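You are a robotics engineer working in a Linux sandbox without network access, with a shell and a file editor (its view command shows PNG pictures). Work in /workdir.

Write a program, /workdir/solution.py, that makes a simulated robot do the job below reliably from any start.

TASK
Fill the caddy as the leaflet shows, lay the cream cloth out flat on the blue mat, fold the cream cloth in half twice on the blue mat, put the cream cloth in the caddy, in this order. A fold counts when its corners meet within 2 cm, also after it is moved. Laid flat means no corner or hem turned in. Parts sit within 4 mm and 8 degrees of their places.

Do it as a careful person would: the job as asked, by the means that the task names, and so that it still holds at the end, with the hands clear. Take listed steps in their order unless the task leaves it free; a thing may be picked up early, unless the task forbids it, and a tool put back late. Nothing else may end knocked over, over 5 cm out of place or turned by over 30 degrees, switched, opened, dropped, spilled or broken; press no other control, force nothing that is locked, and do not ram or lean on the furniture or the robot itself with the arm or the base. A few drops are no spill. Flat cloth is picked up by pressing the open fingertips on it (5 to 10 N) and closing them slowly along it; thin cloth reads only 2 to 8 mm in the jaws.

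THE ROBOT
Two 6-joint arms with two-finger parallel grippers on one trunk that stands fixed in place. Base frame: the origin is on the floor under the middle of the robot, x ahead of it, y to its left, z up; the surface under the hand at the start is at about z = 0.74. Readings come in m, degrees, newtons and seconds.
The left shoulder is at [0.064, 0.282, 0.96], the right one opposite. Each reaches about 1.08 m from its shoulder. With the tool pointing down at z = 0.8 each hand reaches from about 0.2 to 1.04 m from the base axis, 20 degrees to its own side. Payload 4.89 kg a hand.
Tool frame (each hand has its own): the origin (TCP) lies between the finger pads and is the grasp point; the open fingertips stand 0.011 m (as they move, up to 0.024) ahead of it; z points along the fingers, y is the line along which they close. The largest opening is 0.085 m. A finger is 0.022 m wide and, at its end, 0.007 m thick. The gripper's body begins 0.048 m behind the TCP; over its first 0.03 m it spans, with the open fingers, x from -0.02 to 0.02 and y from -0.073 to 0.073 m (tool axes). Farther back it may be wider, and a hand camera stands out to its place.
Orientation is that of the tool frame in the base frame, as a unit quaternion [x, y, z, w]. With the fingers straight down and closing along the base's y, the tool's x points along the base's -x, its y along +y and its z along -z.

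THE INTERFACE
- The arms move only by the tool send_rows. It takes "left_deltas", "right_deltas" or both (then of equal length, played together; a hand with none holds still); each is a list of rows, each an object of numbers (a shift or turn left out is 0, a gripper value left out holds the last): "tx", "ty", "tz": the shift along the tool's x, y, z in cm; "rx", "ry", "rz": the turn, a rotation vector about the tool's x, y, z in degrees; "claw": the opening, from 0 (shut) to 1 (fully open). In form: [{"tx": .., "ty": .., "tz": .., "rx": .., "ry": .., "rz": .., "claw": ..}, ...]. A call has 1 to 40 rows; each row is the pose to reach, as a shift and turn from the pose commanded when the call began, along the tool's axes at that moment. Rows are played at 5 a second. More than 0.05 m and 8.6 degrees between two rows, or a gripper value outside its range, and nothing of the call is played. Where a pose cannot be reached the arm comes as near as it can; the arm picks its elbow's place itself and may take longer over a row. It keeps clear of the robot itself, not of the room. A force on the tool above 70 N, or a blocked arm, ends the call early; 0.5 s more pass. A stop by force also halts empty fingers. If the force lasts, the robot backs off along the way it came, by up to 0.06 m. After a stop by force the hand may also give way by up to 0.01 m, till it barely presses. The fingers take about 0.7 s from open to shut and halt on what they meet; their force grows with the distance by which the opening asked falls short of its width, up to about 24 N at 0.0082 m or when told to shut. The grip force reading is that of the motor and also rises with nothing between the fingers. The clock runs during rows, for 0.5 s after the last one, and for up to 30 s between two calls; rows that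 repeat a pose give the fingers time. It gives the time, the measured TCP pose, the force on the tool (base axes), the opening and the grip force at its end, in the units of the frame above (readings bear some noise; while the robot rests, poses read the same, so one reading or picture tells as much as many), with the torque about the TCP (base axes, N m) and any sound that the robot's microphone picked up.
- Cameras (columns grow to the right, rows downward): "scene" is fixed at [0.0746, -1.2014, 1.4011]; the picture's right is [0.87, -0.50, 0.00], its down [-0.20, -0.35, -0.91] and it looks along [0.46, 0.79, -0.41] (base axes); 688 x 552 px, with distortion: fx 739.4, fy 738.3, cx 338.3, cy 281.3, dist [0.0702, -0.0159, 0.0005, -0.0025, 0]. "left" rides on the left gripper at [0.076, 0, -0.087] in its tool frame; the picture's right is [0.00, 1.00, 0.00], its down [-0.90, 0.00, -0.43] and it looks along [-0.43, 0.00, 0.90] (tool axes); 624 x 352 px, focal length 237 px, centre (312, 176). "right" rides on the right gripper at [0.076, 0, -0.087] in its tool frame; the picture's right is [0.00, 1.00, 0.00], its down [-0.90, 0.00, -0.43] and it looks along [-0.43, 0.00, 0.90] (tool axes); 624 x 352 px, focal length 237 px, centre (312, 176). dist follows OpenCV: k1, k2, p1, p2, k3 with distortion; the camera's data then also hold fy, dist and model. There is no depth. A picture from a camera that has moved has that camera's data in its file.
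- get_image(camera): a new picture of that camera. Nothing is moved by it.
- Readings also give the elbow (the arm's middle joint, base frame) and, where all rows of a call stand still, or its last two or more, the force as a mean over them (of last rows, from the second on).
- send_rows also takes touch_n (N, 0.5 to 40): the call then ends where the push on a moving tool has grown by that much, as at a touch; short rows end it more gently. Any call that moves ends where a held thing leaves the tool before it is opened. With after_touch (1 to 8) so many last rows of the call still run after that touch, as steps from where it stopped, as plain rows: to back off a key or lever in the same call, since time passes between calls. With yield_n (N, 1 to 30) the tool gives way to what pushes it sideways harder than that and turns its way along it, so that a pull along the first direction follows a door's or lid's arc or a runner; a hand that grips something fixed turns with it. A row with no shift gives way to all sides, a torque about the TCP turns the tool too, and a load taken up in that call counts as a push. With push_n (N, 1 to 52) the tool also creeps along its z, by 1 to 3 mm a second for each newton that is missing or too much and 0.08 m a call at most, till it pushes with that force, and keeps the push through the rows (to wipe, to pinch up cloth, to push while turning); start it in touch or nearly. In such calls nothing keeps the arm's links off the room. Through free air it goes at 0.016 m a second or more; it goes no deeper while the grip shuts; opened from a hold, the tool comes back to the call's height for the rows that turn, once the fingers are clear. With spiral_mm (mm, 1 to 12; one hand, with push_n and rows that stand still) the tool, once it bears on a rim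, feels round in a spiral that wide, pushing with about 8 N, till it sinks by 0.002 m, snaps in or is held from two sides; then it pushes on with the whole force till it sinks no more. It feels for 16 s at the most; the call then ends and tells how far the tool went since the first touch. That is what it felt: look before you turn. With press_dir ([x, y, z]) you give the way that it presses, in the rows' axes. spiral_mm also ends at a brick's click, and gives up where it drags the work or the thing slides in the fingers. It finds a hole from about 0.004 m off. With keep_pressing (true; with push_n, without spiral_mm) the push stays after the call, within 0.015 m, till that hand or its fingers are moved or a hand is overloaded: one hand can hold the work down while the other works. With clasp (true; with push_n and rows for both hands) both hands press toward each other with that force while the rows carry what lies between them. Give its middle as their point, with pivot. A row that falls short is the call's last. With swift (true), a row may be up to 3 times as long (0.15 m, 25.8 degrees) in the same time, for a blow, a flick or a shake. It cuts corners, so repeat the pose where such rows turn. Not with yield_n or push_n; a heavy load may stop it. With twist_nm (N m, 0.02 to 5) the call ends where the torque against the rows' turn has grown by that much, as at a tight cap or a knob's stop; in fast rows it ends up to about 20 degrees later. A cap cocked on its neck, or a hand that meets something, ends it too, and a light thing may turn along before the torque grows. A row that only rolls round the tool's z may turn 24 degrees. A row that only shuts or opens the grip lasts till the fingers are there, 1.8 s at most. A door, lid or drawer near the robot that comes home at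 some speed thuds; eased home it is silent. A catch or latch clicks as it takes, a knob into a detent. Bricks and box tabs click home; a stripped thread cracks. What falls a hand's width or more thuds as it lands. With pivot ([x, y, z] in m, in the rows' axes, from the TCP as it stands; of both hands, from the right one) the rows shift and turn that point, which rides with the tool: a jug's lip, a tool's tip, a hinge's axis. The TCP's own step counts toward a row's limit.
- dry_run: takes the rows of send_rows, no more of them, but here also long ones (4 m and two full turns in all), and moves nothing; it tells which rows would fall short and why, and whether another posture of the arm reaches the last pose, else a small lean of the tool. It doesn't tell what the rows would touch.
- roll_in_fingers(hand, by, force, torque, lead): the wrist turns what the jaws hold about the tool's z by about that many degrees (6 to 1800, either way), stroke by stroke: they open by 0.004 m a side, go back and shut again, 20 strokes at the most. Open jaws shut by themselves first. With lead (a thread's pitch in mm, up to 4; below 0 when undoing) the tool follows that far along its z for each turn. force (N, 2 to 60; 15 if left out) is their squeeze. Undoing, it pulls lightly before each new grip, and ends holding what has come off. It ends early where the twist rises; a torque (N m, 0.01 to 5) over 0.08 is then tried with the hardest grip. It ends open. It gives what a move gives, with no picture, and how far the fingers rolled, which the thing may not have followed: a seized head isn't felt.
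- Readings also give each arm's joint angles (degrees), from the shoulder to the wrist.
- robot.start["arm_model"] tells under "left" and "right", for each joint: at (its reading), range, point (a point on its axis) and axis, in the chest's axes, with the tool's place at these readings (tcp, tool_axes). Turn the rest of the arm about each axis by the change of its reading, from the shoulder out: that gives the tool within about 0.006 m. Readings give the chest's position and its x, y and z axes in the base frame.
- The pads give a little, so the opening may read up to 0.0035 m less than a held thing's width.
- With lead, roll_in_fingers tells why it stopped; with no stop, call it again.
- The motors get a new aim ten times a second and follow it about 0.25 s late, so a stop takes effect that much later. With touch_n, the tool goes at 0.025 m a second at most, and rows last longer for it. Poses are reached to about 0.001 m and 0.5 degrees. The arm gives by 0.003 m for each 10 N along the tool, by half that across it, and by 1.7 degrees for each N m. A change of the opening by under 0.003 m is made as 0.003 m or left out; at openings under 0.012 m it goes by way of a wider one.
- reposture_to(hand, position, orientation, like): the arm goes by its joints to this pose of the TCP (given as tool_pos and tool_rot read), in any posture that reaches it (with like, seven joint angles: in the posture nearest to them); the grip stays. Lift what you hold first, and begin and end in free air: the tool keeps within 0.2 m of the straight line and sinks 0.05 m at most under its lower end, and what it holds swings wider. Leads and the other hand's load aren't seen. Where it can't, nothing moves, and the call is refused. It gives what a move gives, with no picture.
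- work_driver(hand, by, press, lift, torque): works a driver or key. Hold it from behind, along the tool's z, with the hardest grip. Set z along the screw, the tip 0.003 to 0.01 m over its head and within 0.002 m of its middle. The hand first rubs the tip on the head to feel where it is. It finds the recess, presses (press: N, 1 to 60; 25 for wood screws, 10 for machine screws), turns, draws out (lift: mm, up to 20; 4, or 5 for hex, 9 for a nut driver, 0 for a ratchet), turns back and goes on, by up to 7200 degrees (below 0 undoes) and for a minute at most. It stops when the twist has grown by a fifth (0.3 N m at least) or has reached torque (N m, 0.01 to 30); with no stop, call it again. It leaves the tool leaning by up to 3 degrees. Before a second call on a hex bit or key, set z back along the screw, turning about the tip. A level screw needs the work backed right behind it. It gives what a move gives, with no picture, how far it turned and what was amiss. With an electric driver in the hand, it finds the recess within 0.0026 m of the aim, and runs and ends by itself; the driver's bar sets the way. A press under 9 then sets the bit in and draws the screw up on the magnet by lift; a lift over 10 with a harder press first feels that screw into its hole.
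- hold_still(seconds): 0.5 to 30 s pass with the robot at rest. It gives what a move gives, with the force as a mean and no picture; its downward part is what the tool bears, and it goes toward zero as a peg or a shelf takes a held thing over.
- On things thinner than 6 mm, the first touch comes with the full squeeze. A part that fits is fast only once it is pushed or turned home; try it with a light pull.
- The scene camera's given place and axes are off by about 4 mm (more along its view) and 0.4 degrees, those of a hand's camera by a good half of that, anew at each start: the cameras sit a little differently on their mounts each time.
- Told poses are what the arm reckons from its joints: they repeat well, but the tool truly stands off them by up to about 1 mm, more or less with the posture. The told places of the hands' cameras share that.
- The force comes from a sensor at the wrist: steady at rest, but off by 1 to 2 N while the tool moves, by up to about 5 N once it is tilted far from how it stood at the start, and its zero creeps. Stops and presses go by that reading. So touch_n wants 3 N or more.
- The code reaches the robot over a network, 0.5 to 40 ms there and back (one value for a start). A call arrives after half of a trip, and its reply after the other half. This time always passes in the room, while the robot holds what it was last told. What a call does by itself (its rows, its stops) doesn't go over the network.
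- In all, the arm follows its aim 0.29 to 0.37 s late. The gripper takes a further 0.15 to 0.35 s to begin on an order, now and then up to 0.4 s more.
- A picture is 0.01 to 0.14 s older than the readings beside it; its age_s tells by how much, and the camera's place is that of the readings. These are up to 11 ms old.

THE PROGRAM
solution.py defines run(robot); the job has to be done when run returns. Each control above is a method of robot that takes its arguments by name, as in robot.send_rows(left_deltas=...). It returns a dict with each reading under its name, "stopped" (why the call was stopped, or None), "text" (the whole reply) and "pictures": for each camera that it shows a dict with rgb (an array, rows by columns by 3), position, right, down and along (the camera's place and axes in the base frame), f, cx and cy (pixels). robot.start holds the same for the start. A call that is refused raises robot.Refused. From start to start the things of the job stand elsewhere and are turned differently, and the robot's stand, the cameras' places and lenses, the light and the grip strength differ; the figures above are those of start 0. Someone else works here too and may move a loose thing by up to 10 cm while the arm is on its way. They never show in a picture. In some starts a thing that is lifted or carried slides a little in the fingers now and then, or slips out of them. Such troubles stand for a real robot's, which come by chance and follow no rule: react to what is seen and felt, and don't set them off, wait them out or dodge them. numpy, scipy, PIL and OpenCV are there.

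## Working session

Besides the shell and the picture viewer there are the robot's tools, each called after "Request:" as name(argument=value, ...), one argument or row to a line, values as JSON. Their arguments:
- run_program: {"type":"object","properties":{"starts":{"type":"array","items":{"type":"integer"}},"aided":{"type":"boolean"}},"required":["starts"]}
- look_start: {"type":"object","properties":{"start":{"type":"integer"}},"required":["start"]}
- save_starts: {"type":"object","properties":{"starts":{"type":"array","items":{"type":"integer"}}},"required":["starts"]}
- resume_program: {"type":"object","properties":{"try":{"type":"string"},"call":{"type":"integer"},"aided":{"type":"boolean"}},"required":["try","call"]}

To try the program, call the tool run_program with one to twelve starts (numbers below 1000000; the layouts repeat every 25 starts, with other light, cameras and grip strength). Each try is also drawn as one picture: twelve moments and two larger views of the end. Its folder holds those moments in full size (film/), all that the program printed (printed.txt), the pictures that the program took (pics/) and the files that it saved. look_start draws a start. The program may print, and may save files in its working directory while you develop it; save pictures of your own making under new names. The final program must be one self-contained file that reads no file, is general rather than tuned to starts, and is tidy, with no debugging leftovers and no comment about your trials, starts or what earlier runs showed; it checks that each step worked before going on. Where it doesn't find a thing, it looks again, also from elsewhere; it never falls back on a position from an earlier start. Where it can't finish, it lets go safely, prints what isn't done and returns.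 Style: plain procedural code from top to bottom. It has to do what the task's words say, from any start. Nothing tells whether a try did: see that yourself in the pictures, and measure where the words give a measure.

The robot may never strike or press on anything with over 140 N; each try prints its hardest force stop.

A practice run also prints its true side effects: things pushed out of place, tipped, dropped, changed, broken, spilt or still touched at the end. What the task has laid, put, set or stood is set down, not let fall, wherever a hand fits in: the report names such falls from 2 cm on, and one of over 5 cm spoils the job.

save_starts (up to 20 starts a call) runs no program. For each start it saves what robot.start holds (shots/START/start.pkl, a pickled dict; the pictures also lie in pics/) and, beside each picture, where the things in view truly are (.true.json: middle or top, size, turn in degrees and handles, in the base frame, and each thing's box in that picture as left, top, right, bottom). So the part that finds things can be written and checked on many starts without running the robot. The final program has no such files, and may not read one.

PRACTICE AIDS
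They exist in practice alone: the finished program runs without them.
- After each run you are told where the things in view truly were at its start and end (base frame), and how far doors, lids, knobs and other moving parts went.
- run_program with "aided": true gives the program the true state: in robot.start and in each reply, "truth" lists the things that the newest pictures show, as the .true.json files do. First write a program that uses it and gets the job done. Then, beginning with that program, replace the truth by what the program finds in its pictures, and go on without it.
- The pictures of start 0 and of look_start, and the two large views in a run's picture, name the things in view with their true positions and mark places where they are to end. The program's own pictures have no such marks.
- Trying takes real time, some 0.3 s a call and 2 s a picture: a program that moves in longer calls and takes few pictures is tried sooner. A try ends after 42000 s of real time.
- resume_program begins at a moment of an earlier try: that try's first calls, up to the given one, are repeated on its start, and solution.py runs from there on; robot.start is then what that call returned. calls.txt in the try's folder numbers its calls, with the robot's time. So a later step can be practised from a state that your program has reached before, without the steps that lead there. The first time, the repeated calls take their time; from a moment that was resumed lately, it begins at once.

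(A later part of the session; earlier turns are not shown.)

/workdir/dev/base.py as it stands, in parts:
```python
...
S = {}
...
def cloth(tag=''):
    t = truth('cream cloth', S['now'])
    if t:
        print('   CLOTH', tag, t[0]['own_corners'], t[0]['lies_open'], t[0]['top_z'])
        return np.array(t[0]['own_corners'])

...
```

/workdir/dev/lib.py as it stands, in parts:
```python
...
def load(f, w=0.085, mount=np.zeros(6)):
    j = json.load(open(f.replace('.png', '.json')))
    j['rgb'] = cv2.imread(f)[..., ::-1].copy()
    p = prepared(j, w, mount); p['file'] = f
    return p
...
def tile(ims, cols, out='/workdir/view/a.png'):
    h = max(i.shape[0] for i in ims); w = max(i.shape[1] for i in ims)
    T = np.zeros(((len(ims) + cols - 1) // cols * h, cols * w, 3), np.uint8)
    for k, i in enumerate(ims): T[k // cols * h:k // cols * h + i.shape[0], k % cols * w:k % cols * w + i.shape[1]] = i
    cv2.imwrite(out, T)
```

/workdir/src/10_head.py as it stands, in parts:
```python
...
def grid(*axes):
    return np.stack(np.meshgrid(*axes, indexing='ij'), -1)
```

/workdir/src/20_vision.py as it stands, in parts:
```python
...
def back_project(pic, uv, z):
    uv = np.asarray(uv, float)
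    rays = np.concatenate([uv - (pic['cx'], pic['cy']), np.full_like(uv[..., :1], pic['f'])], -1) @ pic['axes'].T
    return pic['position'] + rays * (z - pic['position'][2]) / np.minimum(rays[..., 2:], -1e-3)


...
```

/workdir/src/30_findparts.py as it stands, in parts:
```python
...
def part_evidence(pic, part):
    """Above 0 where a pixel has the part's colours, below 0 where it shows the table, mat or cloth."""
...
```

```bash
cd /workdir; cat src/10_head.py src/20_vision.py src/30_findparts.py
```

```text
"""Fills the ironing caddy, lays the cloth flat on the mat, folds it twice and puts it in the caddy."""
from collections import namedtuple

import cv2
import numpy as np
from scipy.optimize import least_squares
from scipy.spatial.transform import Rotation as Rot

UP = np.array([0.0, 0.0, 1.0])
TABLE_Z, MAT_Z = 0.740, 0.744
MAT_HALF = np.array([0.18, 0.21])
FULL_OPEN = 0.085

# The caddy, from the middle of its underside.
CADDY_HALF = np.array([0.15, 0.13])
RIM_Z, FLOOR_Z, PEG_Z = 0.035, 0.005, 0.0637
BIN_MIDDLE = np.array([-0.037, 0.0, FLOOR_Z])
BIN_HALF = np.array([0.107, 0.124])
CADDY_RINGS = [((0.108, 0.094, RIM_Z), 0.022), ((0.108, 0.034, RIM_Z), 0.013), ((0.108, -0.028, RIM_Z), 0.018),
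               ((0.111, -0.0912, PEG_Z), 0.011)]

# A part is a body of revolution made of convex pieces, each a list of (height, radius) in mm.
# grip: height of the TCP on it; seat: its foot's place in the caddy; mouth: the height at which it enters.
Part = namedtuple('Part', 'name colours pieces height radius grip seat mouth')
PARTS = [
    Part('starch bottle', ('blue', 'white'),
         [[(0, 20), (1, 21), (86, 21), (90, 19.5), (100, 12)], [(102, 13.5), (124.5, 13.5), (126, 12)]],
         0.126, 0.021, 0.084, (0.108, 0.094, FLOOR_Z), RIM_Z),
    Part('stain stick', ('yellow',), [[(0, 11), (1, 11.7), (90.5, 12), (92, 10.5)]],
         0.092, 0.012, 0.075, (0.108, 0.034, FLOOR_Z), RIM_Z),
    Part('clothes brush', ('brown', 'dark'),
         [[(0, 15.3), (1, 16.3), (30, 16.3), (45, 11.5)], [(45, 11.5), (62, 11.5)],
          [(62, 11.5), (72, 18), (82, 18)], [(82, 17), (106, 20)]],
         0.106, 0.020, 0.085, (0.108, -0.028, FLOOR_Z), RIM_Z),
    Part('lint roll', ('green',), [[(0, 22.5), (100, 22.5)]],
         0.100, 0.0225, 0.080, (0.111, -0.0912, FLOOR_Z), PEG_Z),
    Part('stopper', ('orange',), [[(0, 14), (14, 14)], [(14, 23.5), (23.5, 23.5), (25, 22)]],
         0.025, 0.0235, 0.036, (0.111, -0.0912, FLOOR_Z + 0.086), FLOOR_Z + 0.100),
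]

# Means and spreads of log(red/green), log(blue/green) and log brightness relative to the table's.
COLOURS = {
    'table': ((0.42, -0.10, 0.0), (0.07, 0.07, 0.45)),
    'mat': ((-0.20, 0.18, 0.0), (0.06, 0.06, 0.45)),
    'cloth': ((0.05, -0.17, 0.6), (0.05, 0.05, 0.40)),
    'white': ((0.02, -0.06, 0.7), (0.05, 0.05, 0.40)),
    'dark': ((0.02, -0.05, -0.8), (0.07, 0.09, 0.55)),
    'blue': ((-0.50, 0.40, -0.2), (0.13, 0.10, 0.45)),
    'yellow': ((0.26, -1.35, -0.1), (0.10, 0.38, 0.50)),
    'brown': ((0.47, -0.46, -0.7), (0.10, 0.13, 0.40)),
    'green': ((-0.37, -0.30, -0.1), (0.10, 0.10, 0.60)),
    'orange': ((0.70, -0.80, 0.1), (0.12, 0.20, 0.45)),
}

# What the program has learnt so far: the robot, its last reply, the cameras' corrections, mat and caddy.
S = {}


class Trouble(Exception):
    """A step did not work; the message says how."""


# ---------------------------------------------------------------- geometry

def unit(v):
    v = np.asarray(v, float)
    return v / np.linalg.norm(v)


def at(xy, z):
    return np.array([xy[0], xy[1], z], float)


def turn(axis, degrees):
    return Rot.from_euler(axis, degrees, degrees=True)


def down(yaw=0.0, lean=0.0, roll=0.0):
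    """Fingers down, closing along y; lean points them toward +x, roll toward +y, then yaw turns all that."""
    return turn('z', yaw) * turn('x', roll) * turn('y', 180 - lean)


def ahead(opening):
    """How far the fingertips stand ahead of the TCP."""
    return 0.024 - 0.013 * (opening / FULL_OPEN) ** 2.6


def heading(v):
    return np.degrees(np.arctan2(v[1], v[0]))


def grid(*axes):
    return np.stack(np.meshgrid(*axes, indexing='ij'), -1)


# ---------------------------------------------------------------- pictures

def colour_maps(rgb):
    """For each colour, how likely each pixel is to have it. Table and mat tell the cast and the exposure."""
    logs = np.log(cv2.GaussianBlur(rgb, (0, 0), 0.8) + 4)
    tint = np.dstack([logs[..., 0] - logs[..., 1], logs[..., 2] - logs[..., 1], logs.mean(-1)])
    cast = np.vstack([tint[::3, ::3].reshape(-1, 3) - COLOURS[name][0] for name in ('table', 'mat')])
    cast = cast[np.hypot(cast[:, 0], cast[:, 1]) < 0.13]
    tint -= np.median(cast, 0) if len(cast) > 300 else (0, 0, 4.3)
    like = {name: (1 + (((tint - np.float32(mean)) / np.float32(spread)) ** 2).sum(-1) / 8) ** -5 / np.prod(spread)
            for name, (mean, spread) in COLOURS.items()}
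    total = sum(like.values()) + 0.02
    return {name: (value / total).astype(np.float32) for name, value in like.items()}, tint


def clear_of_fingers(pic, opening):
    """1 where the picture is not hidden by the hand's own fingers, else 0."""
    rows, columns = pic['rgb'].shape[:2]
    tip = np.array([0.011 - 0.076, opening / 2, ahead(opening) + 0.087])
    depth = tip @ (-0.43, 0, 0.90)
    u, v = pic['f'] * tip[1] / depth, pic['cy'] + pic['f'] * (tip @ (-0.90, 0, -0.43)) / depth
    mask = np.ones((rows, columns), np.float32)
    for side in (-1, 1):
        finger = [(u - 6, v - 9), (u + 26, v - 9), (u + 52, v + 26), (u + 112, v + 38), (columns / 2, rows - 12),
                  (columns / 2, rows), (0, rows), (0, rows - 24), (u - 6, rows - 24)]
        cv2.fillPoly(mask, [np.int32([(pic['cx'] + side * a, b) for a, b in finger])], 0)
    return mask


def prepared(raw, opening, mount):
    """A camera's picture with what is derived from it; mount corrects the camera's place and axes."""
    rgb = np.asarray(raw['rgb'], np.float32)
    pic = dict(rgb=rgb, f=raw['f'], cx=raw['cx'] - 0.5, cy=raw['cy'] - 0.5, position=np.array(raw['position']),
               axes=Rot.from_matrix(np.array([raw['right'], raw['down'], raw['along']]).T).as_matrix())
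    pic['smooth'] = cv2.GaussianBlur(rgb, (0, 0), 0.7)
    pic['maps'], pic['tint'] = colour_maps(rgb)
    pic['clear'] = clear_of_fingers(pic, opening)
    return remounted(pic, mount)


def remounted(pic, mount):
    return dict(pic, position=pic['position'] + pic['axes'] @ mount[:3],
                axes=pic['axes'] @ Rot.from_rotvec(mount[3:]).as_matrix())


def project(pic, points):
    d = (points - pic['position']) @ pic['axes']
    return d[..., :2] * (pic['f'] / np.maximum(d[..., 2:], 1e-3)) + (pic['cx'], pic['cy'])


def back_project(pic, uv, z):
    uv = np.asarray(uv, float)
    rays = np.concatenate([uv - (pic['cx'], pic['cy']), np.full_like(uv[..., :1], pic['f'])], -1) @ pic['axes'].T
    return pic['position'] + rays * (z - pic['position'][2]) / np.minimum(rays[..., 2:], -1e-3)


def sample(image, uv):
    """The image's values at an array of pixel places with two leading axes; 0 outside the picture."""
    return cv2.remap(image, np.clip(uv, -9, 9999).astype(np.float32), None, cv2.INTER_LINEAR)


def edge_offsets(pic, uv, normals, reach):
    """How far along its normal the clearest edge lies from each pixel place, and how far to trust it."""
    steps = np.arange(-reach - 1, reach + 1.1, 0.5)
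    lines = uv[:, None] + normals[:, None] * steps[:, None]
    colours = sample(pic['smooth'], lines)
    change = np.linalg.norm(colours[:, 2:] - colours[:, :-2], axis=-1)
    best = 1 + np.argmax((change * np.exp(-0.5 * (steps[1:-1] / reach) ** 2))[:, 1:-1], 1)
    before, peak, after = (change[np.arange(len(uv)), best + k] for k in (-1, 0, 1))
    offsets = steps[best + 1] + 0.25 * (before - after) / np.minimum(before - 2 * peak + after, -1e-6)
    seen = (sample(pic['clear'], lines).min(1) > 0.99) & (peak >= np.maximum(before, after))
    return np.where(seen, offsets, 0), np.clip(peak / 10, 0, 1) * seen


def fit_edges(pics, outline, place, rot, slack, pivot=None, frame=Rot.identity(), mount_slack=(0, 0), reach=5):
    """Moves a model until its outline lies on the pictures' edges.

    outline(pic, place, rot) gives short segments in the model's own axes. slack holds the shifts (m) and
    turns (degrees) to be expected along the frame's axes, mount_slack those of the camera on its mount.
    Gives the place, the rotation, the camera's correction and the share of the outline that fits."""
    scale = np.r_[slack[:3], np.radians(slack[3:]), [mount_slack[0]] * 3, [np.radians(mount_slack[1])] * 3]
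    pivot = place if pivot is None else pivot

    def moved(x):
        step = x * scale
        twist = Rot.from_rotvec(frame.apply(step[3:6]))
        return pivot + twist.apply(place - pivot) + frame.apply(step[:3]), twist * rot, step[6:]

    def misses(x):
        p, r, mount = moved(x)
        return np.concatenate([((project(remounted(pic, mount), p + r.apply(points)) - uv) * normals).sum(1)
                               for pic, points, uv, normals in found])

    x, trust = np.zeros(12), np.zeros(0)
    for width in (reach, (reach + 2) / 2, 2, 2):
        p, r, mount = moved(x)
        found, trusts = [], []
        for pic in pics:
            view = remounted(pic, mount)
            segments = outline(view, p, r)
            ends = project(view, p + segments @ r.as_matrix().T)
            along = ends[:, 1] - ends[:, 0]
            normals = along[:, ::-1] * (1, -1) / np.maximum(np.linalg.norm(along, axis=1, keepdims=True), 1e-6)
            offsets, sure = edge_offsets(view, ends.mean(1), normals, width)
            shown = sample(view['clear'], ends.mean(1)[None])[0] > 0.99
            found.append((pic, segments.mean(1)[shown], (ends.mean(1) + normals * offsets[:, None])[shown],
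                          normals[shown]))
            trusts.append(sure[shown])
        trust = np.concatenate(trusts)
        if trust.sum() < 10:
            return place, rot, np.zeros(6), 0.0
        for _ in range(3):
            weights = np.sqrt(trust / (1 + (misses(x) / (0.25 * width)) ** 2))
            x = least_squares(lambda y: np.r_[misses(y) * weights, y], x, method='lm', max_nfev=40).x
    return *moved(x), float(np.mean((np.abs(misses(x)) < 1) & (trust > 0.2)))


# ---------------------------------------------------------------- finding the mat and the caddy

def segments_of(points):
    return np.stack([points[:-1], points[1:]], 1)


def circle(middle, radius, count=48):
    angles = np.linspace(0, 2 * np.pi, count + 1)
    return np.asarray(middle) + radius * np.stack([np.cos(angles), np.sin(angles), 0 * angles], 1)


def rectangle_sides(half, z, inset):
    """The four sides as (outward normal, points along it)."""
    sides = []
    for k in (0, 1):
        for sign in (-1, 1):
            normal, along = np.eye(3)[k] * sign, np.eye(3)[1 - k]
            run = np.linspace(inset - half[1 - k], half[1 - k] - inset, 40)
            sides.append((normal, normal * half[k] + along * run[:, None] + UP * z))
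    return sides


def best_match(pic, evidence, points, wanted, places, yaws):
    """The place and yaw at which the evidence (-1 to 1) under the points best agrees with what is wanted."""
    evidence = cv2.GaussianBlur(evidence * pic['clear'], (0, 0), 1.0)
    scores = np.array([sample(evidence, project(pic, places[:, None] + turn('z', yaw).apply(points))) @ wanted
                       for yaw in yaws]) / np.abs(wanted).sum()
    k, i = np.unravel_index(np.argmax(scores), scores.shape)
    return places[i], turn('z', yaws[k]), scores[k, i]


def border_points(half, z, gap):
    sides = rectangle_sides(half, z, 0.015)
    inner, outer = (np.vstack([run[::4] + normal * shift for normal, run in sides]) for shift in (-gap, gap))
    return np.vstack([inner, outer]), np.r_[np.ones(len(inner)), -np.ones(len(outer))]


def mat_outline(pic, place, rot):
    return np.vstack([segments_of(run) for _, run in rectangle_sides(MAT_HALF, 0, 0.01)])


def find_mat(pic):
    """The middle of the mat's top, or None."""
    places = grid(np.arange(0.45, 0.95, 0.004), np.arange(-0.35, 0.3, 0.004), [MAT_Z]).reshape(-1, 3)
    place, rot, score = best_match(pic, 2 * pic['maps']['mat'] - 1, *border_points(MAT_HALF, 0, 0.005), places, [0])
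    place, _, _, share = fit_edges([pic], mat_outline, place, rot, (0.005, 0.005, 0, 0, 0, 0))
    return place if score > 0.4 and share > 0.4 else None


def caddy_outline(pic, place, rot):
    """The rims of the holes, the peg's top, and the walls' upper edges where they stand out against the table."""
    eye = rot.inv().apply(pic['position'] - place)
    lines = [circle(middle, radius) for middle, radius in CADDY_RINGS[S['filled']:]]
    lines += [run for normal, run in rectangle_sides(CADDY_HALF + 0.0003, RIM_Z, 0.015)
              if normal @ (eye - run[0]) < -0.01]
    return np.vstack([segments_of(line) for line in lines] + [np.zeros((0, 2, 3))])


def find_caddy(pic, near, span, yaws):
    """The caddy's place and rotation within span of a point, or None."""
    points, wanted = border_points(CADDY_HALF, RIM_Z, 0.006)
    evidence = 1 - 2 * (pic['maps']['table'] + pic['maps']['mat'])
    place, rot = at(near, TABLE_Z), turn('z', np.mean(yaws))
    for step, reach, turns in ((0.006, span, yaws), (0.002, 0.008, None)):
        steps = np.arange(-reach, reach + 1e-6, step)
        turns = heading(rot.apply((1, 0, 0))) + np.arange(-3, 4) if turns is None else turns
        place, rot, score = best_match(pic, evidence, points, wanted, place + grid(steps, steps, [0]).reshape(-1, 3),
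                                       turns)
    place, rot, _, share = fit_edges([pic], caddy_outline, place, rot, (0.005, 0.005, 0, 0, 0, 2), reach=7)
    return (place, rot) if score > 0.2 and share > 0.55 else None


# ---------------------------------------------------------------- finding the parts

RINGS = {part.name: [np.vstack([circle((0, 0, z / 1000), r / 1000) for z, r in piece]) for piece in part.pieces]
         for part in PARTS}


def floor_at(xy):
    """The height of whatever a thing at this place would rest on."""
    place, rot = S['caddy']
    if (np.abs(rot.inv().apply(at(xy, place[2]) - place)[:2]) < CADDY_HALF).all():
        return place[2] + FLOOR_Z
    return MAT_Z if (np.abs(xy[:2] - S['mat'][:2]) < MAT_HALF).all() else TABLE_Z


def part_hulls(pic, part, place, rot):
    """The outline of each piece: its points on the part and their pixel places."""
    hulls = []
    for ring in RINGS[part.name]:
        uv = project(pic, place + rot.apply(ring)).astype(np.float32)
        order = cv2.convexHull(uv, returnPoints=False)[:, 0]
        hulls.append((ring[order], uv[order]))
    return hulls


def part_outline(part):
    def outline(pic, place, rot):
        hulls = part_hulls(pic, part, place, rot)
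        segments = []
        for points, uv in hulls:
            for k in range(len(uv)):
                count = int(min(np.linalg.norm(uv[k] - uv[k - 1]) / 3, 60)) + 1
                run, pixels = (np.linspace(line[k - 1], line[k], count + 1) for line in (points, uv))
                segments += [segment for segment, (u, v) in zip(segments_of(run), segments_of(pixels).mean(1))
                             if all(other is uv or cv2.pointPolygonTest(other, (float(u), float(v)), True) < -0.5
                                    for _, other in hulls)]
        return np.array(segments)
    return outline


def part_evidence(pic, part):
    """Above 0 where a pixel has the part's colours, below 0 where it shows the table, mat or cloth."""
    maps = pic['maps']
    evidence = maps[part.colours[0]] - maps['table'] - maps['mat'] - 0.6 * maps['cloth'] - 0.5 * maps['white']
    for colour in part.colours[1:]:
        evidence = evidence + maps[colour] * (1.0 if colour == 'white' else 0.5)
    return np.pad(evidence * pic['clear'], 200)


def best_shift(pic, part, evidence, place, rot, reach):
    """The shift in pixels at which the part's shape covers the most evidence, that amount, and the shape's area."""
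    hulls = [uv for _, uv in part_hulls(pic, part, place, rot)]
    low, high = np.floor(np.vstack(hulls).min(0)).astype(int), np.ceil(np.vstack(hulls).max(0)).astype(int) + 1
    if (low - reach < -200).any() or (high + reach + 200 > evidence.shape[::-1]).any():
        return np.zeros(2), 0.0, 1.0
    shape = np.zeros((high - low)[::-1], np.float32)
    for uv in hulls:
        cv2.fillConvexPoly(shape, np.int32((uv - low) * 16), 1, shift=4)
    (left, top), (right, bottom) = low + 200 - reach, high + 200 + reach
    _, score, _, spot = cv2.minMaxLoc(cv2.matchTemplate(evidence[top:bottom, left:right], shape, cv2.TM_CCORR))
    return np.array(spot) - reach, score, shape.sum()


def resting(part, middle, rot):
    """The place of the part's foot when it rests, turned by rot, with its middle over a point."""
    lowest = min(rot.apply(ring)[:, 2].min() for ring in RINGS[part.name])
    return at(middle[:2] - rot.apply(UP * part.height / 2)[:2], floor_at(middle) - lowest)


def middle_of(part, place, rot):
    return place + rot.apply(UP * part.height / 2)


def find_part(pic, part, near=None, span=0.15, fallen=False):
    """The place of the part's foot and its rotation, or None. With fallen, it may also lie or stand on its head."""
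    evidence = part_evidence(pic, part)
    own = cv2.morphologyEx(np.uint8(pic['maps'][part.colours[0]] * pic['clear'] > 0.5), cv2.MORPH_OPEN, np.ones((3, 3)))
    _, _, stats, centres = cv2.connectedComponentsWithStats(own)
    spots = [back_project(pic, centres[k], TABLE_Z + part.height / 3)
             for k in 1 + np.argsort(-stats[1:, 4]) if stats[k, 4] > 20]
    spots = [p for p in spots if (np.linalg.norm((p - near)[:2]) < span if near is not None else on_table(p))]
    rots = [Rot.identity()]
    if fallen:
        rots += [turn('x', 180)] + [turn('z', yaw) * turn('y', 90) for yaw in range(0, 360, 15)]
    best = None
    for spot in spots[:3]:
        for rot in rots:
            middle = spot
            for reach in (30, 8, 3):
                place = resting(part, middle, rot)
                shift, score, area = best_shift(pic, part, evidence, place, rot, reach)
                middle = middle_of(part, place, rot)
                middle = back_project(pic, project(pic, middle) + shift, middle[2])
            score *= 1.0 if rot is rots[0] else 0.93
            if score / area > 0.4 and (best is None or score > best[0]):
                best = score, resting(part, middle, rot), rot
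    if best is None:
        return None
    _, place, rot = best
    place, rot, _, share = fit_edges([pic], part_outline(part), place, rot, (0.003, 0.003, 0.0003, 0.3, 0.3, 8),
                                     pivot=middle_of(part, place, rot), reach=3)
    return (place, rot) if share > 0.35 else None


def on_table(p):
    return -0.24 < p[0] - S['mat'][0] < 0.47 and -0.8 < p[1] - S['mat'][1] < 0.72


def find_held(pic, part, tool, place, rot):
    """Where a held part really is, given the tool's pose and where the part should be; None if it isn't seen."""
    evidence = part_evidence(pic, part)
    tcp, axes = tool

    def slid(step):
        twist = Rot.from_rotvec(axes.apply((0, step[2], 0)), degrees=True)
        return tcp + twist.apply(place - tcp) + axes.apply((step[0], 0, step[1])), twist * rot

    step = np.zeros(3)
    for size in (1, 1, 0.4):
        tries = step + size * grid((0, -0.004, 0.004), (0, -0.005, 0.005, -0.01, 0.01), (0, -5, 5, -10, 10)).reshape(-1, 3)
        covers = [best_shift(pic, part, evidence, *slid(t), 0)[1:] for t in tries]
        cost = np.abs(tries / (0.004, 0.005, 5)).sum(1)
        k = np.argmax([score * (1 - 0.01 * c) for (score, _), c in zip(covers, cost)])
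        step = tries[k]
    if covers[k][0] / covers[k][1] < 0.25:
        return None
    place, rot, _, share = fit_edges([pic], part_outline(part), *slid(step), (0.002, 0.0004, 0.002, 0.7, 3, 0),
                                     pivot=tcp, frame=axes)
    return (place, rot) if share > 0.35 else None
```

```bash
cd /workdir; cat dev/lib.py dev/t3.py dev/base.py
```

```text
import glob, json, sys, re, os
for _f in sorted(glob.glob('/workdir/src/[0-8]*.py')):
    exec(compile(open(_f).read(), _f, 'exec'))
np.set_printoptions(precision=4, suppress=True, linewidth=170)
def load(f, w=0.085, mount=np.zeros(6)):
    j = json.load(open(f.replace('.png', '.json')))
    j['rgb'] = cv2.imread(f)[..., ::-1].copy()
    p = prepared(j, w, mount); p['file'] = f
    return p
def draw(p, outline, place, rot, im=None, k=2, col=(0, 255, 0)):
    if im is None:
        im = cv2.resize((p['rgb'][..., ::-1] * (0.6 + 0.4 * p['clear'][..., None])).astype(np.uint8), None, fx=k, fy=k, interpolation=cv2.INTER_CUBIC)
    if outline is not None:
        for u in project(p, place + outline(p, place, rot).mean(1) @ rot.as_matrix().T):
            u = np.round((u + 0.5) * k - 0.5).astype(int)
            if 0 <= u[0] < im.shape[1] and 0 <= u[1] < im.shape[0]: im[u[1], u[0]] = col
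    return im
def tile(ims, cols, out='/workdir/view/a.png'):
    h = max(i.shape[0] for i in ims); w = max(i.shape[1] for i in ims)
    T = np.zeros(((len(ims) + cols - 1) // cols * h, cols * w, 3), np.uint8)
    for k, i in enumerate(ims): T[k // cols * h:k // cols * h + i.shape[0], k % cols * w:k % cols * w + i.shape[1]] = i
    cv2.imwrite(out, T)
exec(open('/workdir/dev/lib.py').read())
import time
N=['blue starch bottle','yellow stain stick','round clothes brush','green lint roll','orange stopper']
bad=[];E=[]
t0=time.time()
for s in range(40):
    p=load(f'shots/{s}/pics/000_left.png')
    T={t['name']+('T' if 'top' in t else ''):t for c in ('scene','left','right') for t in json.load(open(f'shots/{s}/pics/000_{c}.true.json'))['things']}
    S['mat']=np.array(T['blue matT']['top']); S['caddy']=(at(S['mat'][:2]+[-.015,-.37],TABLE_Z),Rot.identity())
    im=draw(p,None,0,0,k=1); note=''
    for n,part in zip(N,PARTS):
        r=find_part(p,part,fallen=len(sys.argv)>1)
        if n not in T: 
            if r: note+=f' {part.name} ghost'
            continue
        c=np.array(T[n]['centre']); vis=sample(p['clear'],project(p,c+np.outer([-.4,0,.4],UP)*part.height)[None]).mean()
        if r is None:
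            if vis>.9: note+=f' {part.name} missed'
        else:
            e=np.linalg.norm((middle_of(part,*r)-c)[:2])*1000; E.append(e); draw(p,part_outline(part),*r,im=im,k=1)
            if e>10 or r[1].apply(UP)[2]<.9: note+=f' {part.name} {e:.0f}mm z{r[1].apply(UP)[2]:.0f}'
    if note: print(s,note); cv2.putText(im,str(s),(140,110),0,.6,(0,255,255)); bad.append(im[90:,130:500])
print(len(E),np.percentile(E,[50,90,100]),time.time()-t0)
if bad: tile([cv2.resize(b,None,fx=1.1,fy=1.1) for b in bad[:16]],4)
import time
import numpy as np
import cv2
from scipy.spatial.transform import Rotation as Rot

S = {}

def print(*a):
    with open('log.txt', 'a') as f:
        f.write(' '.join(map(str, a)) + '\n')

def begin(robot):
    S['robot'] = robot
    S['now'] = robot.start
    S['t0'] = time.time()

def down(yaw=0.0, lean=0.0, roll=0.0):
    return (Rot.from_euler('z', yaw, degrees=True) * Rot.from_euler('y', -lean, degrees=True) * Rot.from_euler('x', roll, degrees=True) * Rot.from_quat([0, 1, 0, 0]))

def pose(hand):
    return np.array(S['now'][hand + '_tool_pos'], float), Rot.from_quat(S['now'][hand + '_tool_rot'])

def say(tag=''):
    r = S['now']
    print(f"[{time.time()-S['t0']:.0f}s sim {r['time']:.1f}] {tag} stop={r['stopped']}")
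    print('    ', *[f"{h[0]} {r[h + '_tool_pos']} F{r[h + '_contact_force']} w{r[h + '_gripper_width']} g{r[h + '_finger_force']} |" for h in ('left', 'right')])

def play(paths, **opt):
    n = max(len(p) for p in paths.values())
    for k in range(0, n, 40):
        args = {}
        for hand, path in paths.items():
            p0, R0 = pose(hand) if k == 0 else path[min(k - 1, len(path) - 1)][:2]
            rows = []
            for i in range(k, min(k + 40, n)):
                p, R, c = path[min(i, len(path) - 1)]
                t = R0.inv().apply(p - p0) * 100
                r = (R0.inv() * R).as_rotvec(degrees=True)
                row = dict(zip(('tx', 'ty', 'tz', 'rx', 'ry', 'rz'), map(float, (*t, *r))))
                if c is not None:
                    row['claw'] = float(np.clip(c / 0.085, 0, 1))
                rows.append(row)
            args[hand + '_deltas'] = rows
        S['now'] = S['robot'].send_rows(**args, **opt)
        if S['now']['stopped']:
            break
    return S['now']

def go(step=0.045, opt={}, **goals):
    """goals: hand=[(p,R,opening),...] same number of waypoints"""
    goals = {h: (g if isinstance(g, list) else [g]) for h, g in goals.items()}
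    cur = {h: pose(h) for h in goals}
    paths = {h: [] for h in goals}
    for k in range(max(len(g) for g in goals.values())):
        n = 1
        W = {}
        for h, g in goals.items():
            w = list(g[min(k, len(g) - 1)]) + [None] * 2
            p = cur[h][0] if w[0] is None else np.array(w[0], float)
            R = cur[h][1] if w[1] is None else w[1]
            W[h] = p, R, w[2]
            n = max(n, int(np.ceil(np.linalg.norm(p - cur[h][0]) / step)), int(np.ceil(np.degrees((cur[h][1].inv() * R).magnitude()) / 8)))
        for h, (p, R, c) in W.items():
            rv = (cur[h][1].inv() * R).as_rotvec()
            for i in range(1, n + 1):
                paths[h].append((cur[h][0] + (p - cur[h][0]) * i / n, cur[h][1] * Rot.from_rotvec(rv * i / n), c))
            cur[h] = p, R
    return play(paths, **opt)

def snap(cam):
    r = S['robot'].get_image(camera=cam)
    S['img'] = r
    return r['pictures'][cam]

def truth(name, r=None):
    r = r or S.get('img') or S['now']
    return [t for t in r.get('truth', []) if t['name'] == name]

def cloth(tag=''):
    t = truth('cream cloth', S['now'])
    if t:
        print('   CLOTH', tag, t[0]['own_corners'], t[0]['lies_open'], t[0]['top_z'])
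        return np.array(t[0]['own_corners'])

def pinch(spots, opening=0.04, push=7, rows=8):
    """spots: hand -> (xy, R)"""
    go(**{h: [([*p[:2], 0.80], R, opening), ([*p[:2], 0.775], R, opening)] for h, (p, R) in spots.items()})
    say('above')
    for h, (p, R) in spots.items():
        go(**{h: ([*p[:2], 0.745], R, opening)}, step=0.005, opt=dict(touch_n=4))
        say('touch')
    play({h: [(*pose(h), opening)] * 2 + [(*pose(h), opening * (1 - (i + 1) / rows)) for i in range(rows)] + [(*pose(h), 0)] * 2 for h in spots}, push_n=push)
    say('closed')

def variant():
    import os
    return int(os.getcwd().split('start')[-1]) // 25

def pinch2(spots, push=7, rows=4):
    """spots: hand -> (xy, R, opening)"""
    go(**{h: [([*p[:2], 0.80], R, w), ([*p[:2], 0.773], R, w)] for h, (p, R, w) in spots.items()})
    play({h: [(*pose(h), w)] * 4 for h, (p, R, w) in spots.items()}, push_n=push)
    say('pressed')
    play({h: [(*pose(h), w)] * 1 + [(*pose(h), w * (1 - (i + 1) / rows)) for i in range(rows)] + [(*pose(h), 0)] * 2 for h, (p, R, w) in spots.items()}, push_n=push)
    say('closed')

def lean_x(hand, a):
    return Rot.from_euler('y', -a, degrees=True) * down(90 if hand == 'right' else -90)

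def tip(p, R, c=None):
    return (np.array(p, float) - R.apply([0, 0, 0.024]), R, c)

def seq(*L):
    return {h: [b[h] for b in L] for h in L[0]}

def overview(m, tag='end'):
    go(right=([m[0] + 0.06, m[1] - 0.05, 0.98], down(0, -20), 0.085), left=([m[0], m[1] + 0.3, 1.0], down(0, 0), 0.085))
    say(tag); C = cloth(); snap('right')
    return C

def pinch3(spots, floor, push=7, rows=3):
    """spots: hand -> (xy, R, opening)"""
    go(**{h: [tip([*p[:2], floor + 0.04], R, w), tip([*p[:2], floor + 0.004], R, w)] for h, (p, R, w) in spots.items()})
    play({h: [(*pose(h), w)] * 5 + [(*pose(h), w * (1 - (i + 1) / rows)) for i in range(rows)] + [(*pose(h), 0)] * 1 for h, (p, R, w) in spots.items()}, push_n=push)
    say('closed')


def pinch4(spots, floor, push=7, rows=6, shift=None):
    """spots: hand -> (xy, R, opening)"""
    go(**{h: [tip([*p[:2], floor + 0.04], R, w), tip([*p[:2], floor + 0.003], R, w)] for h, (p, R, w) in spots.items()})
    P = {}
    for h, (p, R, w) in spots.items():
        q, R = pose(h)
        s = np.zeros(3) if not shift else shift[h]
        P[h] = [(q, R, w)] * 5 + [(q + s * (i + 1) / rows + R.apply([0.0004 * (i % 2 == 0), 0, 0]), R, w * (1 - (i + 1) / rows)) for i in range(rows)] + [(q + s, R, 0)] * 3
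    play(P, push_n=push)
    say('closed')
    print([l for l in S['now']['text'].split('\n') if not l.startswith(('left_', 'right_', 'chest', 'left j', 'right j'))])


def drag(spots, floor=0.745, push=4, step=0.008, lift=0.03):
    """spots: hand -> (xy, R, [delta xy,...])"""
    go(**{h: [tip([*p[:2], floor + 0.035], R, 0), tip([*p[:2], floor + 0.003], R, 0)] for h, (p, R, D) in spots.items()})
    P = {h: [(*pose(h), 0)] * 4 for h in spots}
    for k in range(len(list(spots.values())[0][2])):
        n = int(np.ceil(max(np.linalg.norm(D[k]) for p, R, D in spots.values()) / step))
        for h, (p, R, D) in spots.items():
            q = P[h][-1][0]
            P[h] += [(q + np.array([*D[k], 0]) * (i + 1) / n, P[h][0][1], 0) for i in range(n)]
    play(P, push_n=push)
    say('dragged')
    go(**{h: (pose(h)[0] + [0, 0, lift], None) for h in spots})

def unit(v):
    v = np.array(v, float)
    return v / np.linalg.norm(v)

def rot2(a):
    a = np.radians(a)
    return np.array([[np.cos(a), -np.sin(a)], [np.sin(a), np.cos(a)]])

def slide(hand, p, yaw, q, yaw2, floor=0.745, push=6, step=0.012, w=0.07):
    go(**{hand: [tip([*p[:2], floor + 0.05], down(yaw), w), tip([*p[:2], floor + 0.008], down(yaw), w)]})
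    z = pose(hand)[0][2]
    n = int(np.ceil(np.linalg.norm(np.subtract(q[:2], p[:2])) / step))
    P = [(*pose(hand), w)] * 4 + [(np.array([*(np.array(p[:2]) + np.subtract(q[:2], p[:2]) * (i + 1) / n), z]), down(yaw + (yaw2 - yaw) * (i + 1) / n), w) for i in range(n)]
    play({hand: P}, push_n=push)
    say('slid')
    go(**{hand: (pose(hand)[0] + [0, 0, 0.04], None)})

def cpose(C):
    c = C[:, :2].mean(0)
    e = unit(C[3][:2] - C[2][:2])
    return e, np.array([e[1], -e[0]]), np.degrees(np.arctan2(-e[0], e[1]))

def ahead(w):
    return 0.024 - 0.013 * (w / 0.085) ** 2.6

def tipw(p, R, w):
    return (np.array(p, float) - R.apply([0, 0, ahead(w)]), R, w)

def press(spots, floor, push):
    """spots: hand -> (xy, R, w)"""
    go(**{h: [tipw([*p[:2], floor + 0.04], R, w), tipw([*p[:2], floor + 0.003], R, w)] for h, (p, R, w) in spots.items()})
    for _ in range(4):
        play({h: [(*pose(h), w)] * 3 for h, (p, R, w) in spots.items()}, push_n=push, **pdir(spots))
        if all(S['now'][h + '_contact_force'][2] > push * 0.5 for h in spots):
            break

def pdir(spots):
    h = list(spots)[0]
    if abs(spots[h][1].apply([0, 0, 1])[2]) > 0.999:
        return {}
    return dict(press_dir=[float(x) for x in spots[h][1].inv().apply([0, 0, -1])])

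def slide(hand, p, yaw, q, yaw2, floor=0.745, push=6, step=0.012, w=0.07):
    press({hand: (p, down(yaw), w)}, floor, push)
    z = pose(hand)[0][2]
    n = int(np.ceil(np.linalg.norm(np.subtract(q[:2], p[:2])) / step))
    P = [(np.array([*(np.array(p[:2]) + np.subtract(q[:2], p[:2]) * (i + 1) / n), z]), down(yaw + (yaw2 - yaw) * (i + 1) / n), w) for i in range(n)]
    play({hand: P}, push_n=push)
    say('slid')
    go(**{hand: (pose(hand)[0] + [0, 0, 0.04], None)})

def wg(tag):
    r = S['now']
    print('   ', tag, r['time'], *[f"{h[0]}: w{r[h + '_gripper_width']} g{r[h + '_finger_force']} z{r[h + '_tool_pos'][2]} Fz{r[h + '_contact_force'][2]}" for h in ('left', 'right')], r['stopped'] or '')

def pinch5(spots, floor, push=7, rows=1, again=True):
    press(spots, floor, push)
    P = {}
    for h, (p, R, w) in spots.items():
        q, R = pose(h)
        P[h] = [(q + R.apply([0.0004 * (i % 2 == 0), 0, 0]), R, w * (1 - (i + 1) / rows)) for i in range(rows)] + [(q, R, 0)] * 3
    play(P, push_n=push, **pdir(spots))
    wg('closed')
    if again and min(S['now'][h + '_finger_force'] for h in spots) < 20:
        play({h: [(*pose(h), 0.013 if S['now'][h + '_finger_force'] < 20 else 0)] + [(*pose(h), 0)] * 3 for h in spots})
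        wg('again')

def floor_xy(pic, uv, z):
    uv = np.atleast_2d(uv).astype(float)
    d = np.array(pic['along']) + np.outer((uv[:, 0] - pic['cx']) / pic['f'], pic['right']) + np.outer((uv[:, 1] - pic['cy']) / pic['f'], pic['down'])
    o = np.array(pic['position'])
    return (o + d * ((z - o[2]) / d[:, 2])[:, None])[:, :2]

def ortho(pic, c, half, z, res=0.001):
    """rows = +x, cols = +y"""
    xs = c[0] + np.arange(-half[0], half[0], res); ys = c[1] + np.arange(-half[1], half[1], res)
    X, Y = np.meshgrid(xs, ys, indexing='ij')
    d = np.stack([X, Y, np.full_like(X, z)], -1) - pic['position']
    k = pic['f'] / np.maximum(d @ pic['along'], 1e-3)
    return cv2.remap(pic['rgb'], (pic['cx'] + k * (d @ pic['right'])).astype(np.float32), (pic['cy'] + k * (d @ pic['down'])).astype(np.float32), cv2.INTER_LINEAR), xs, ys

def corners():
    return np.array(truth('cream cloth')[0]['own_corners'])

def near_edge(pic, c):
    im, xs, ys = ortho(pic, c, (0.04, 0.01), 0.745)
    v = im.astype(float).mean(1); v = v[:, 0] - v[:, 2]
    return xs[np.argmax(v > (v[0] + v[-1]) / 2)]

def tilt(lean, roll=0, yaw=0):
    return Rot.from_euler('x', roll, degrees=True) * Rot.from_euler('y', -lean, degrees=True) * down(yaw)

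def corner_tip(p, R, w):
    """p: where the lowest corner of the fingertip is to be"""
    x = R.apply([0.011, 0, 0])
    x = x * (-1 if x[2] > 0 else 1) * min(1, abs(x[2]) / 0.001)
    return tipw(np.array(p) - x, R, w)

def edge_push(hand, x, d, R, w=0.04, floor=0.746, push=8, gap=0.006, n=5):
    """x: point on the edge, d: inward direction"""
    p = np.array(x[:2]) + np.array(d) * (w / 2 - gap)
    go(**{hand: ([*p, 0.83], R, w)})
    press({hand: (p, R, w)}, floor, push)
    q = pose(hand)[0]; s = np.array([*d, 0]) * w / 2
    play({hand: [(q + s * (i + 1) / n, R, w * (1 - (i + 1) / n)) for i in range(n)] + [(q + s, R, 0)] * 4}, push_n=push)
    wg('edge pushed')
    if S['now'][hand + '_finger_force'] < 20:
        play({hand: [(*pose(hand), 0.013)] + [(*pose(hand), 0)] * 3})
        wg('again')

def outline(pic, c, half=(0.2, 0.24)):
    im, xs, ys = ortho(pic, c, half, 0.746)
    v = im.astype(int)
    mask = ((v[..., 0] - v[..., 2] > 0) & (v[..., 0] > 90)).astype(np.uint8)
    return mask, xs, ys

def spread(C):
    return int(1000 * max(np.linalg.norm(a - b) for a in C for b in C))

def report(tag):
    t = truth('cream cloth', S['now']) or truth('cream cloth')
    C = np.array(t[0]['own_corners'])
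    print('  ', tag, np.round(C.mean(0), 3), np.round((C - C.mean(0)) * 1000).astype(int).tolist(), 'spread', spread(C), 'open', t[0]['lies_open'], 'top', t[0]['top_z'])
    return C

def text():
    print([l for l in S['now']['text'].split('\n') if not l.startswith(('left_', 'right_', 'chest', 'left j', 'right j', 'time'))])

def edge_push2(spots, w=0.036, floor=0.745, push=8, gap=0.006, n=5):
    """spots: hand -> (point on the edge, inward direction, R)"""
    P0 = {h: np.array([*(np.array(x[:2]) + np.array(d) * (w / 2 - gap)), floor]) for h, (x, d, R) in spots.items()}
    go(**{h: [corner_tip(P0[h] + [0, 0, 0.04], R, w), corner_tip(P0[h] + [0, 0, 0.003], R, w)] for h, (x, d, R) in spots.items()})
    for _ in range(5):
        play({h: [(*pose(h), w)] * 3 for h in spots}, push_n=push)
        if all(S['now'][h + '_contact_force'][2] > push * 0.5 for h in spots):
            break
    P = {}
    for h, (x, d, R) in spots.items():
        q = pose(h)[0]; s = np.array([*d, 0]) * w / 2
        P[h] = [(q + s * (i + 1) / n, R, w * (1 - (i + 1) / n)) for i in range(n)] + [(q + s, R, 0)] * 4
    play(P, push_n=push)
    wg('edge pushed')
    if min(S['now'][h + '_finger_force'] for h in spots) < 20:
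        play({h: [(*pose(h), 0.013 if S['now'][h + '_finger_force'] < 20 else 0)] + [(*pose(h), 0)] * 3 for h in spots})
        wg('again')

H = (('right', -1), ('left', 1))

def mat_mask(pic, m, z=0.746):
    im, xs, ys = ortho(pic, m, (0.175, 0.205), z)
    v = cv2.GaussianBlur(im.astype(np.float32), (0, 0), 0.7)
    d = (v[..., 0] - v[..., 2]) / (v[..., 0] + v[..., 2] + 1)
    mask = ((d > -0.04) & (v.max(-1) > 70)).astype(np.uint8)
    n, lab, st, _ = cv2.connectedComponentsWithStats(mask)
    k = 1 + np.argmax(st[1:, 4])
    i, j = np.nonzero(lab == k)
    return xs[i], ys[j]

def squeeze(hands):
    for _ in range(2):
        if min(S['now'][h + '_finger_force'] for h in hands) < 20:
            play({h: [(*pose(h), 0.013 if S['now'][h + '_finger_force'] < 20 else 0)] + [(*pose(h), 0)] * 3 for h in hands})
            wg('again')

def bear(hands, w, push):
    for _ in range(5):
        play({h: [(*pose(h), w)] * 3 for h in hands}, push_n=push)
        if all(S['now'][h + '_contact_force'][2] > push * 0.6 for h in hands):
            break

def to_strip(robot, xs=-0.07):
    C = cloth()
    m = np.array(truth('blue mat', robot.start)[0]['top'])
    e, n, yaw = cpose(C)
    p = (C[2][:2] + C[3][:2]) / 2 - 0.025 * n
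    go(left=([*p, 0.92], down(yaw)), right=([0.5, m[1] - 0.15, 0.98], down(0)))
    slide('left', p, yaw, [m[0] + 0.08, p[1] + 0.035], 0, floor=0.741)
    C = cloth()
    a, b = (C[1][:2] + C[2][:2]) / 2, (C[0][:2] + C[3][:2]) / 2
    e = unit(b - a); yaw = np.degrees(np.arctan2(-e[0], e[1]))
    ib, w = 0.018, 0.034
    a, b = a + ib * e, b - ib * e
    Ra, Rb = down(yaw + 90), down(yaw - 90)
    go(right=([*a, 0.86], Ra), left=([*b, 0.86], Rb))
    pinch5(dict(right=(a, Ra, w), left=(b, Rb, w)), 0.741, 7, 1)
    d = np.linalg.norm(a - b) / 2
    def both(x, z, c=0, y=m[1], lean=0): return {h: tip([x, y + s * d, z], lean_x(h, lean), c) for h, s in H}
    L = 0.141 - w / 2
    x0 = m[0] + xs - 0.02
    go(**seq(dict(right=tip([*a, 0.76 + L], Ra, 0), left=tip([*b, 0.76 + L], Rb, 0)), both(x0 - 0.03, 0.76 + L)), step=0.03)
    x = x0 + L + 0.02
    go(**seq(both(x0 - 0.01, 0.745 + L), both(x0 + L - 0.03, 0.79, lean=-15), both(x, 0.756, lean=-30)), step=0.015)
    go(**seq(*[both(x, 0.756, 0.015, lean=-30)] * 2, both(x + 0.03, 0.78, 0.015, lean=-30), both(x + 0.03, 0.82, 0.015, lean=-20)), step=0.015)
    C = overview(m, 'fold1')
    return m, C

def runno():
    import os
    return int(os.path.basename(os.getcwd()).split('_')[0])
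```

```bash
cd /workdir; cat > dev/t4.py <<'E'
exec(open('/workdir/dev/lib.py').read())
ims=[]
for s in (0,1,4,8):
    p=load(f'shots/{s}/pics/000_left.png')
    for part in (PARTS[0],PARTS[2]):
        e=part_evidence(p,part)[200:-200,200:-200]
        ims.append(cv2.cvtColor(np.uint8(127+127*np.clip(e,-1,1)),cv2.COLOR_GRAY2BGR)[90:,130:500])
    ims.append(p['rgb'][90:,130:500,::-1].astype(np.uint8))
tile([cv2.resize(b,None,fx=1.3,fy=1.3) for b in ims],3)
E
python3 dev/t4.py
```

```text
(no output)
```

View /workdir/view/a.png

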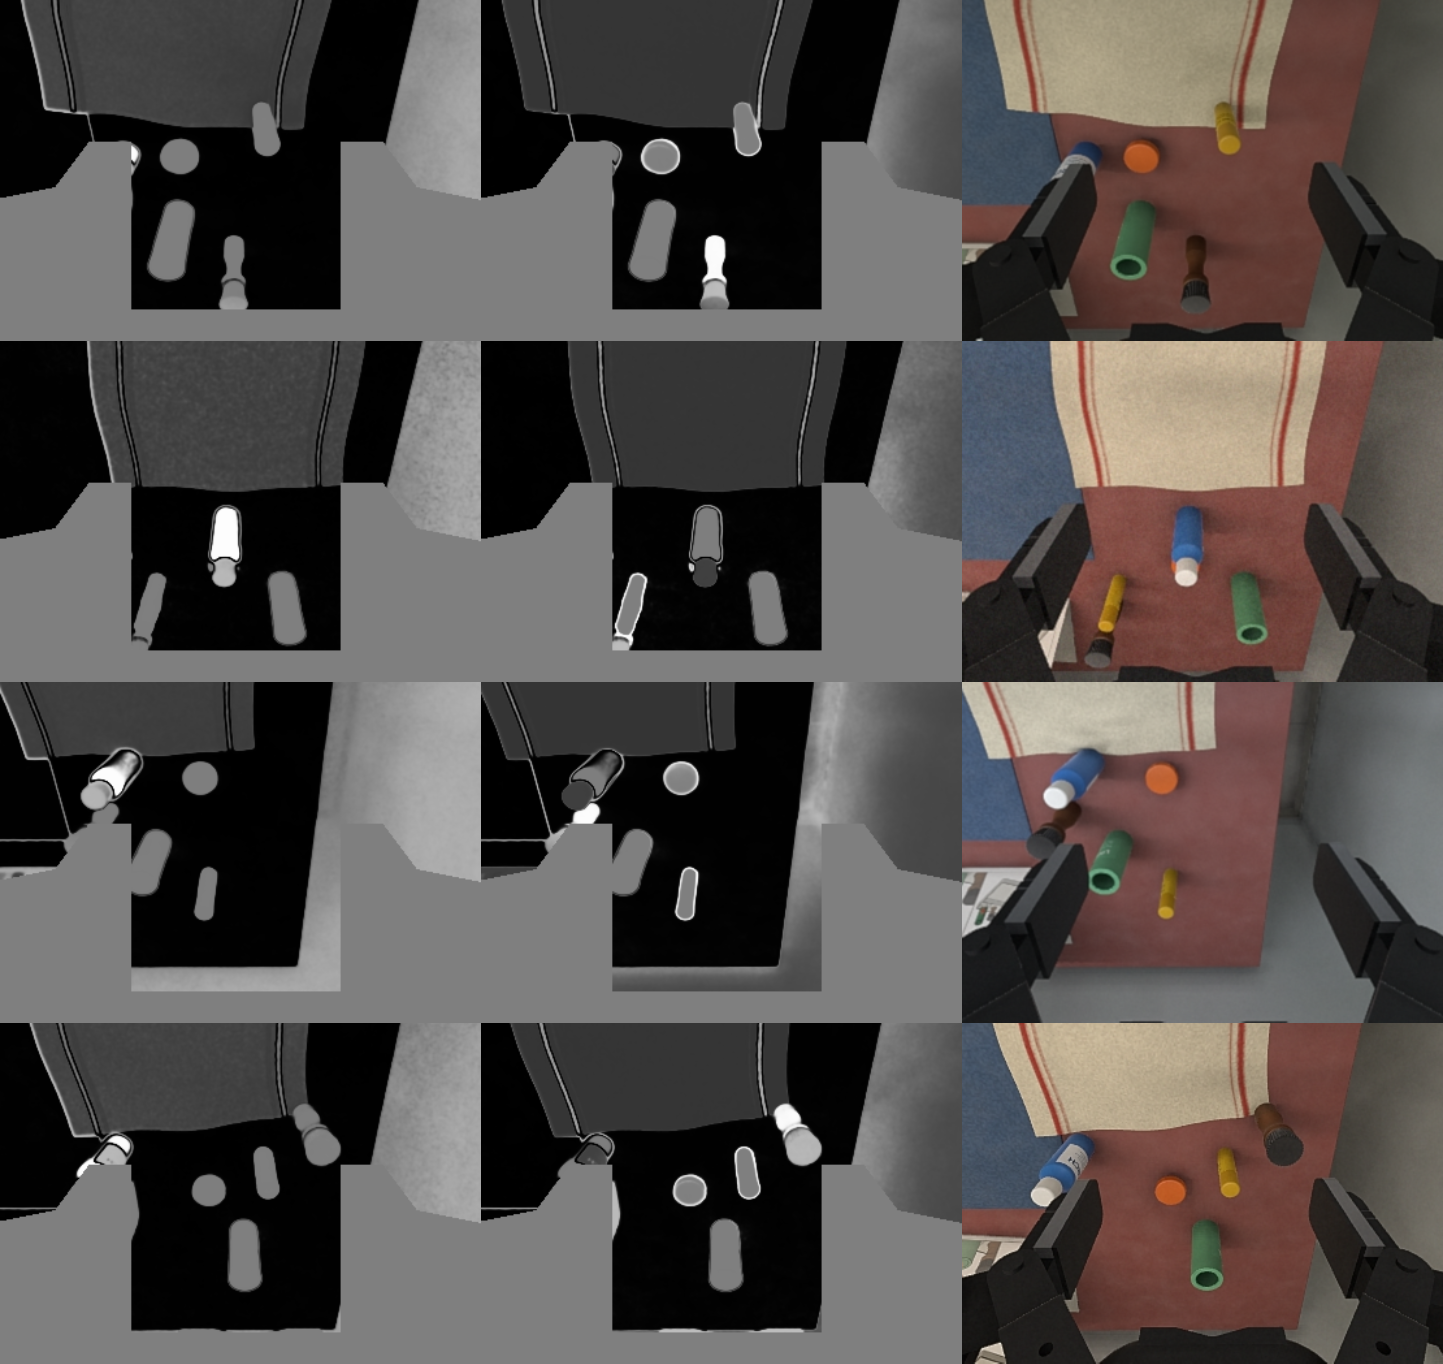

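```bash
cd /workdir; python3 - <<'E'
import re
f='src/30_findparts.py'; s=open(f).read()
a=s.index('def part_evidence'); b=s.index('def best_shift')
s=s[:a]+'''def part_evidence(pic, part):
    """Above 0 where a pixel has the part's colours, below 0 where it shows the table, mat or cloth."""
    maps = dict(pic['maps'])
    rows, columns = pic['clear'].shape
    floor = back_project(pic, grid(np.arange(rows), np.arange(columns))[..., ::-1], MAT_Z)
    beside_mat = (np.abs(floor[..., :2] - S['mat'][:2]) > MAT_HALF + 0.005).any(-1)
    maps['blue'], maps['mat'] = maps['blue'] + maps['mat'] * beside_mat, maps['mat'] * ~beside_mat
    weights = dict(table=-1, mat=-1, cloth=-0.6, white=-0.5)
    weights.update(zip(part.colours, (1, 0.8)))
    return np.pad(sum(weight * maps[name] for name, weight in weights.items()) * pic['clear'], 200)


'''+s[b:]
s=s.replace("score / area > 0.4 and","score / area > 0.3 and")
open(f,'w').write(s)
E
python3 dev/t3.py
```

```text
1  stopper missed
6  lint roll 12mm z1 stopper missed
11  clothes brush missed
143 [ 2.7866  6.3472 11.7582] 15.60962176322937
```

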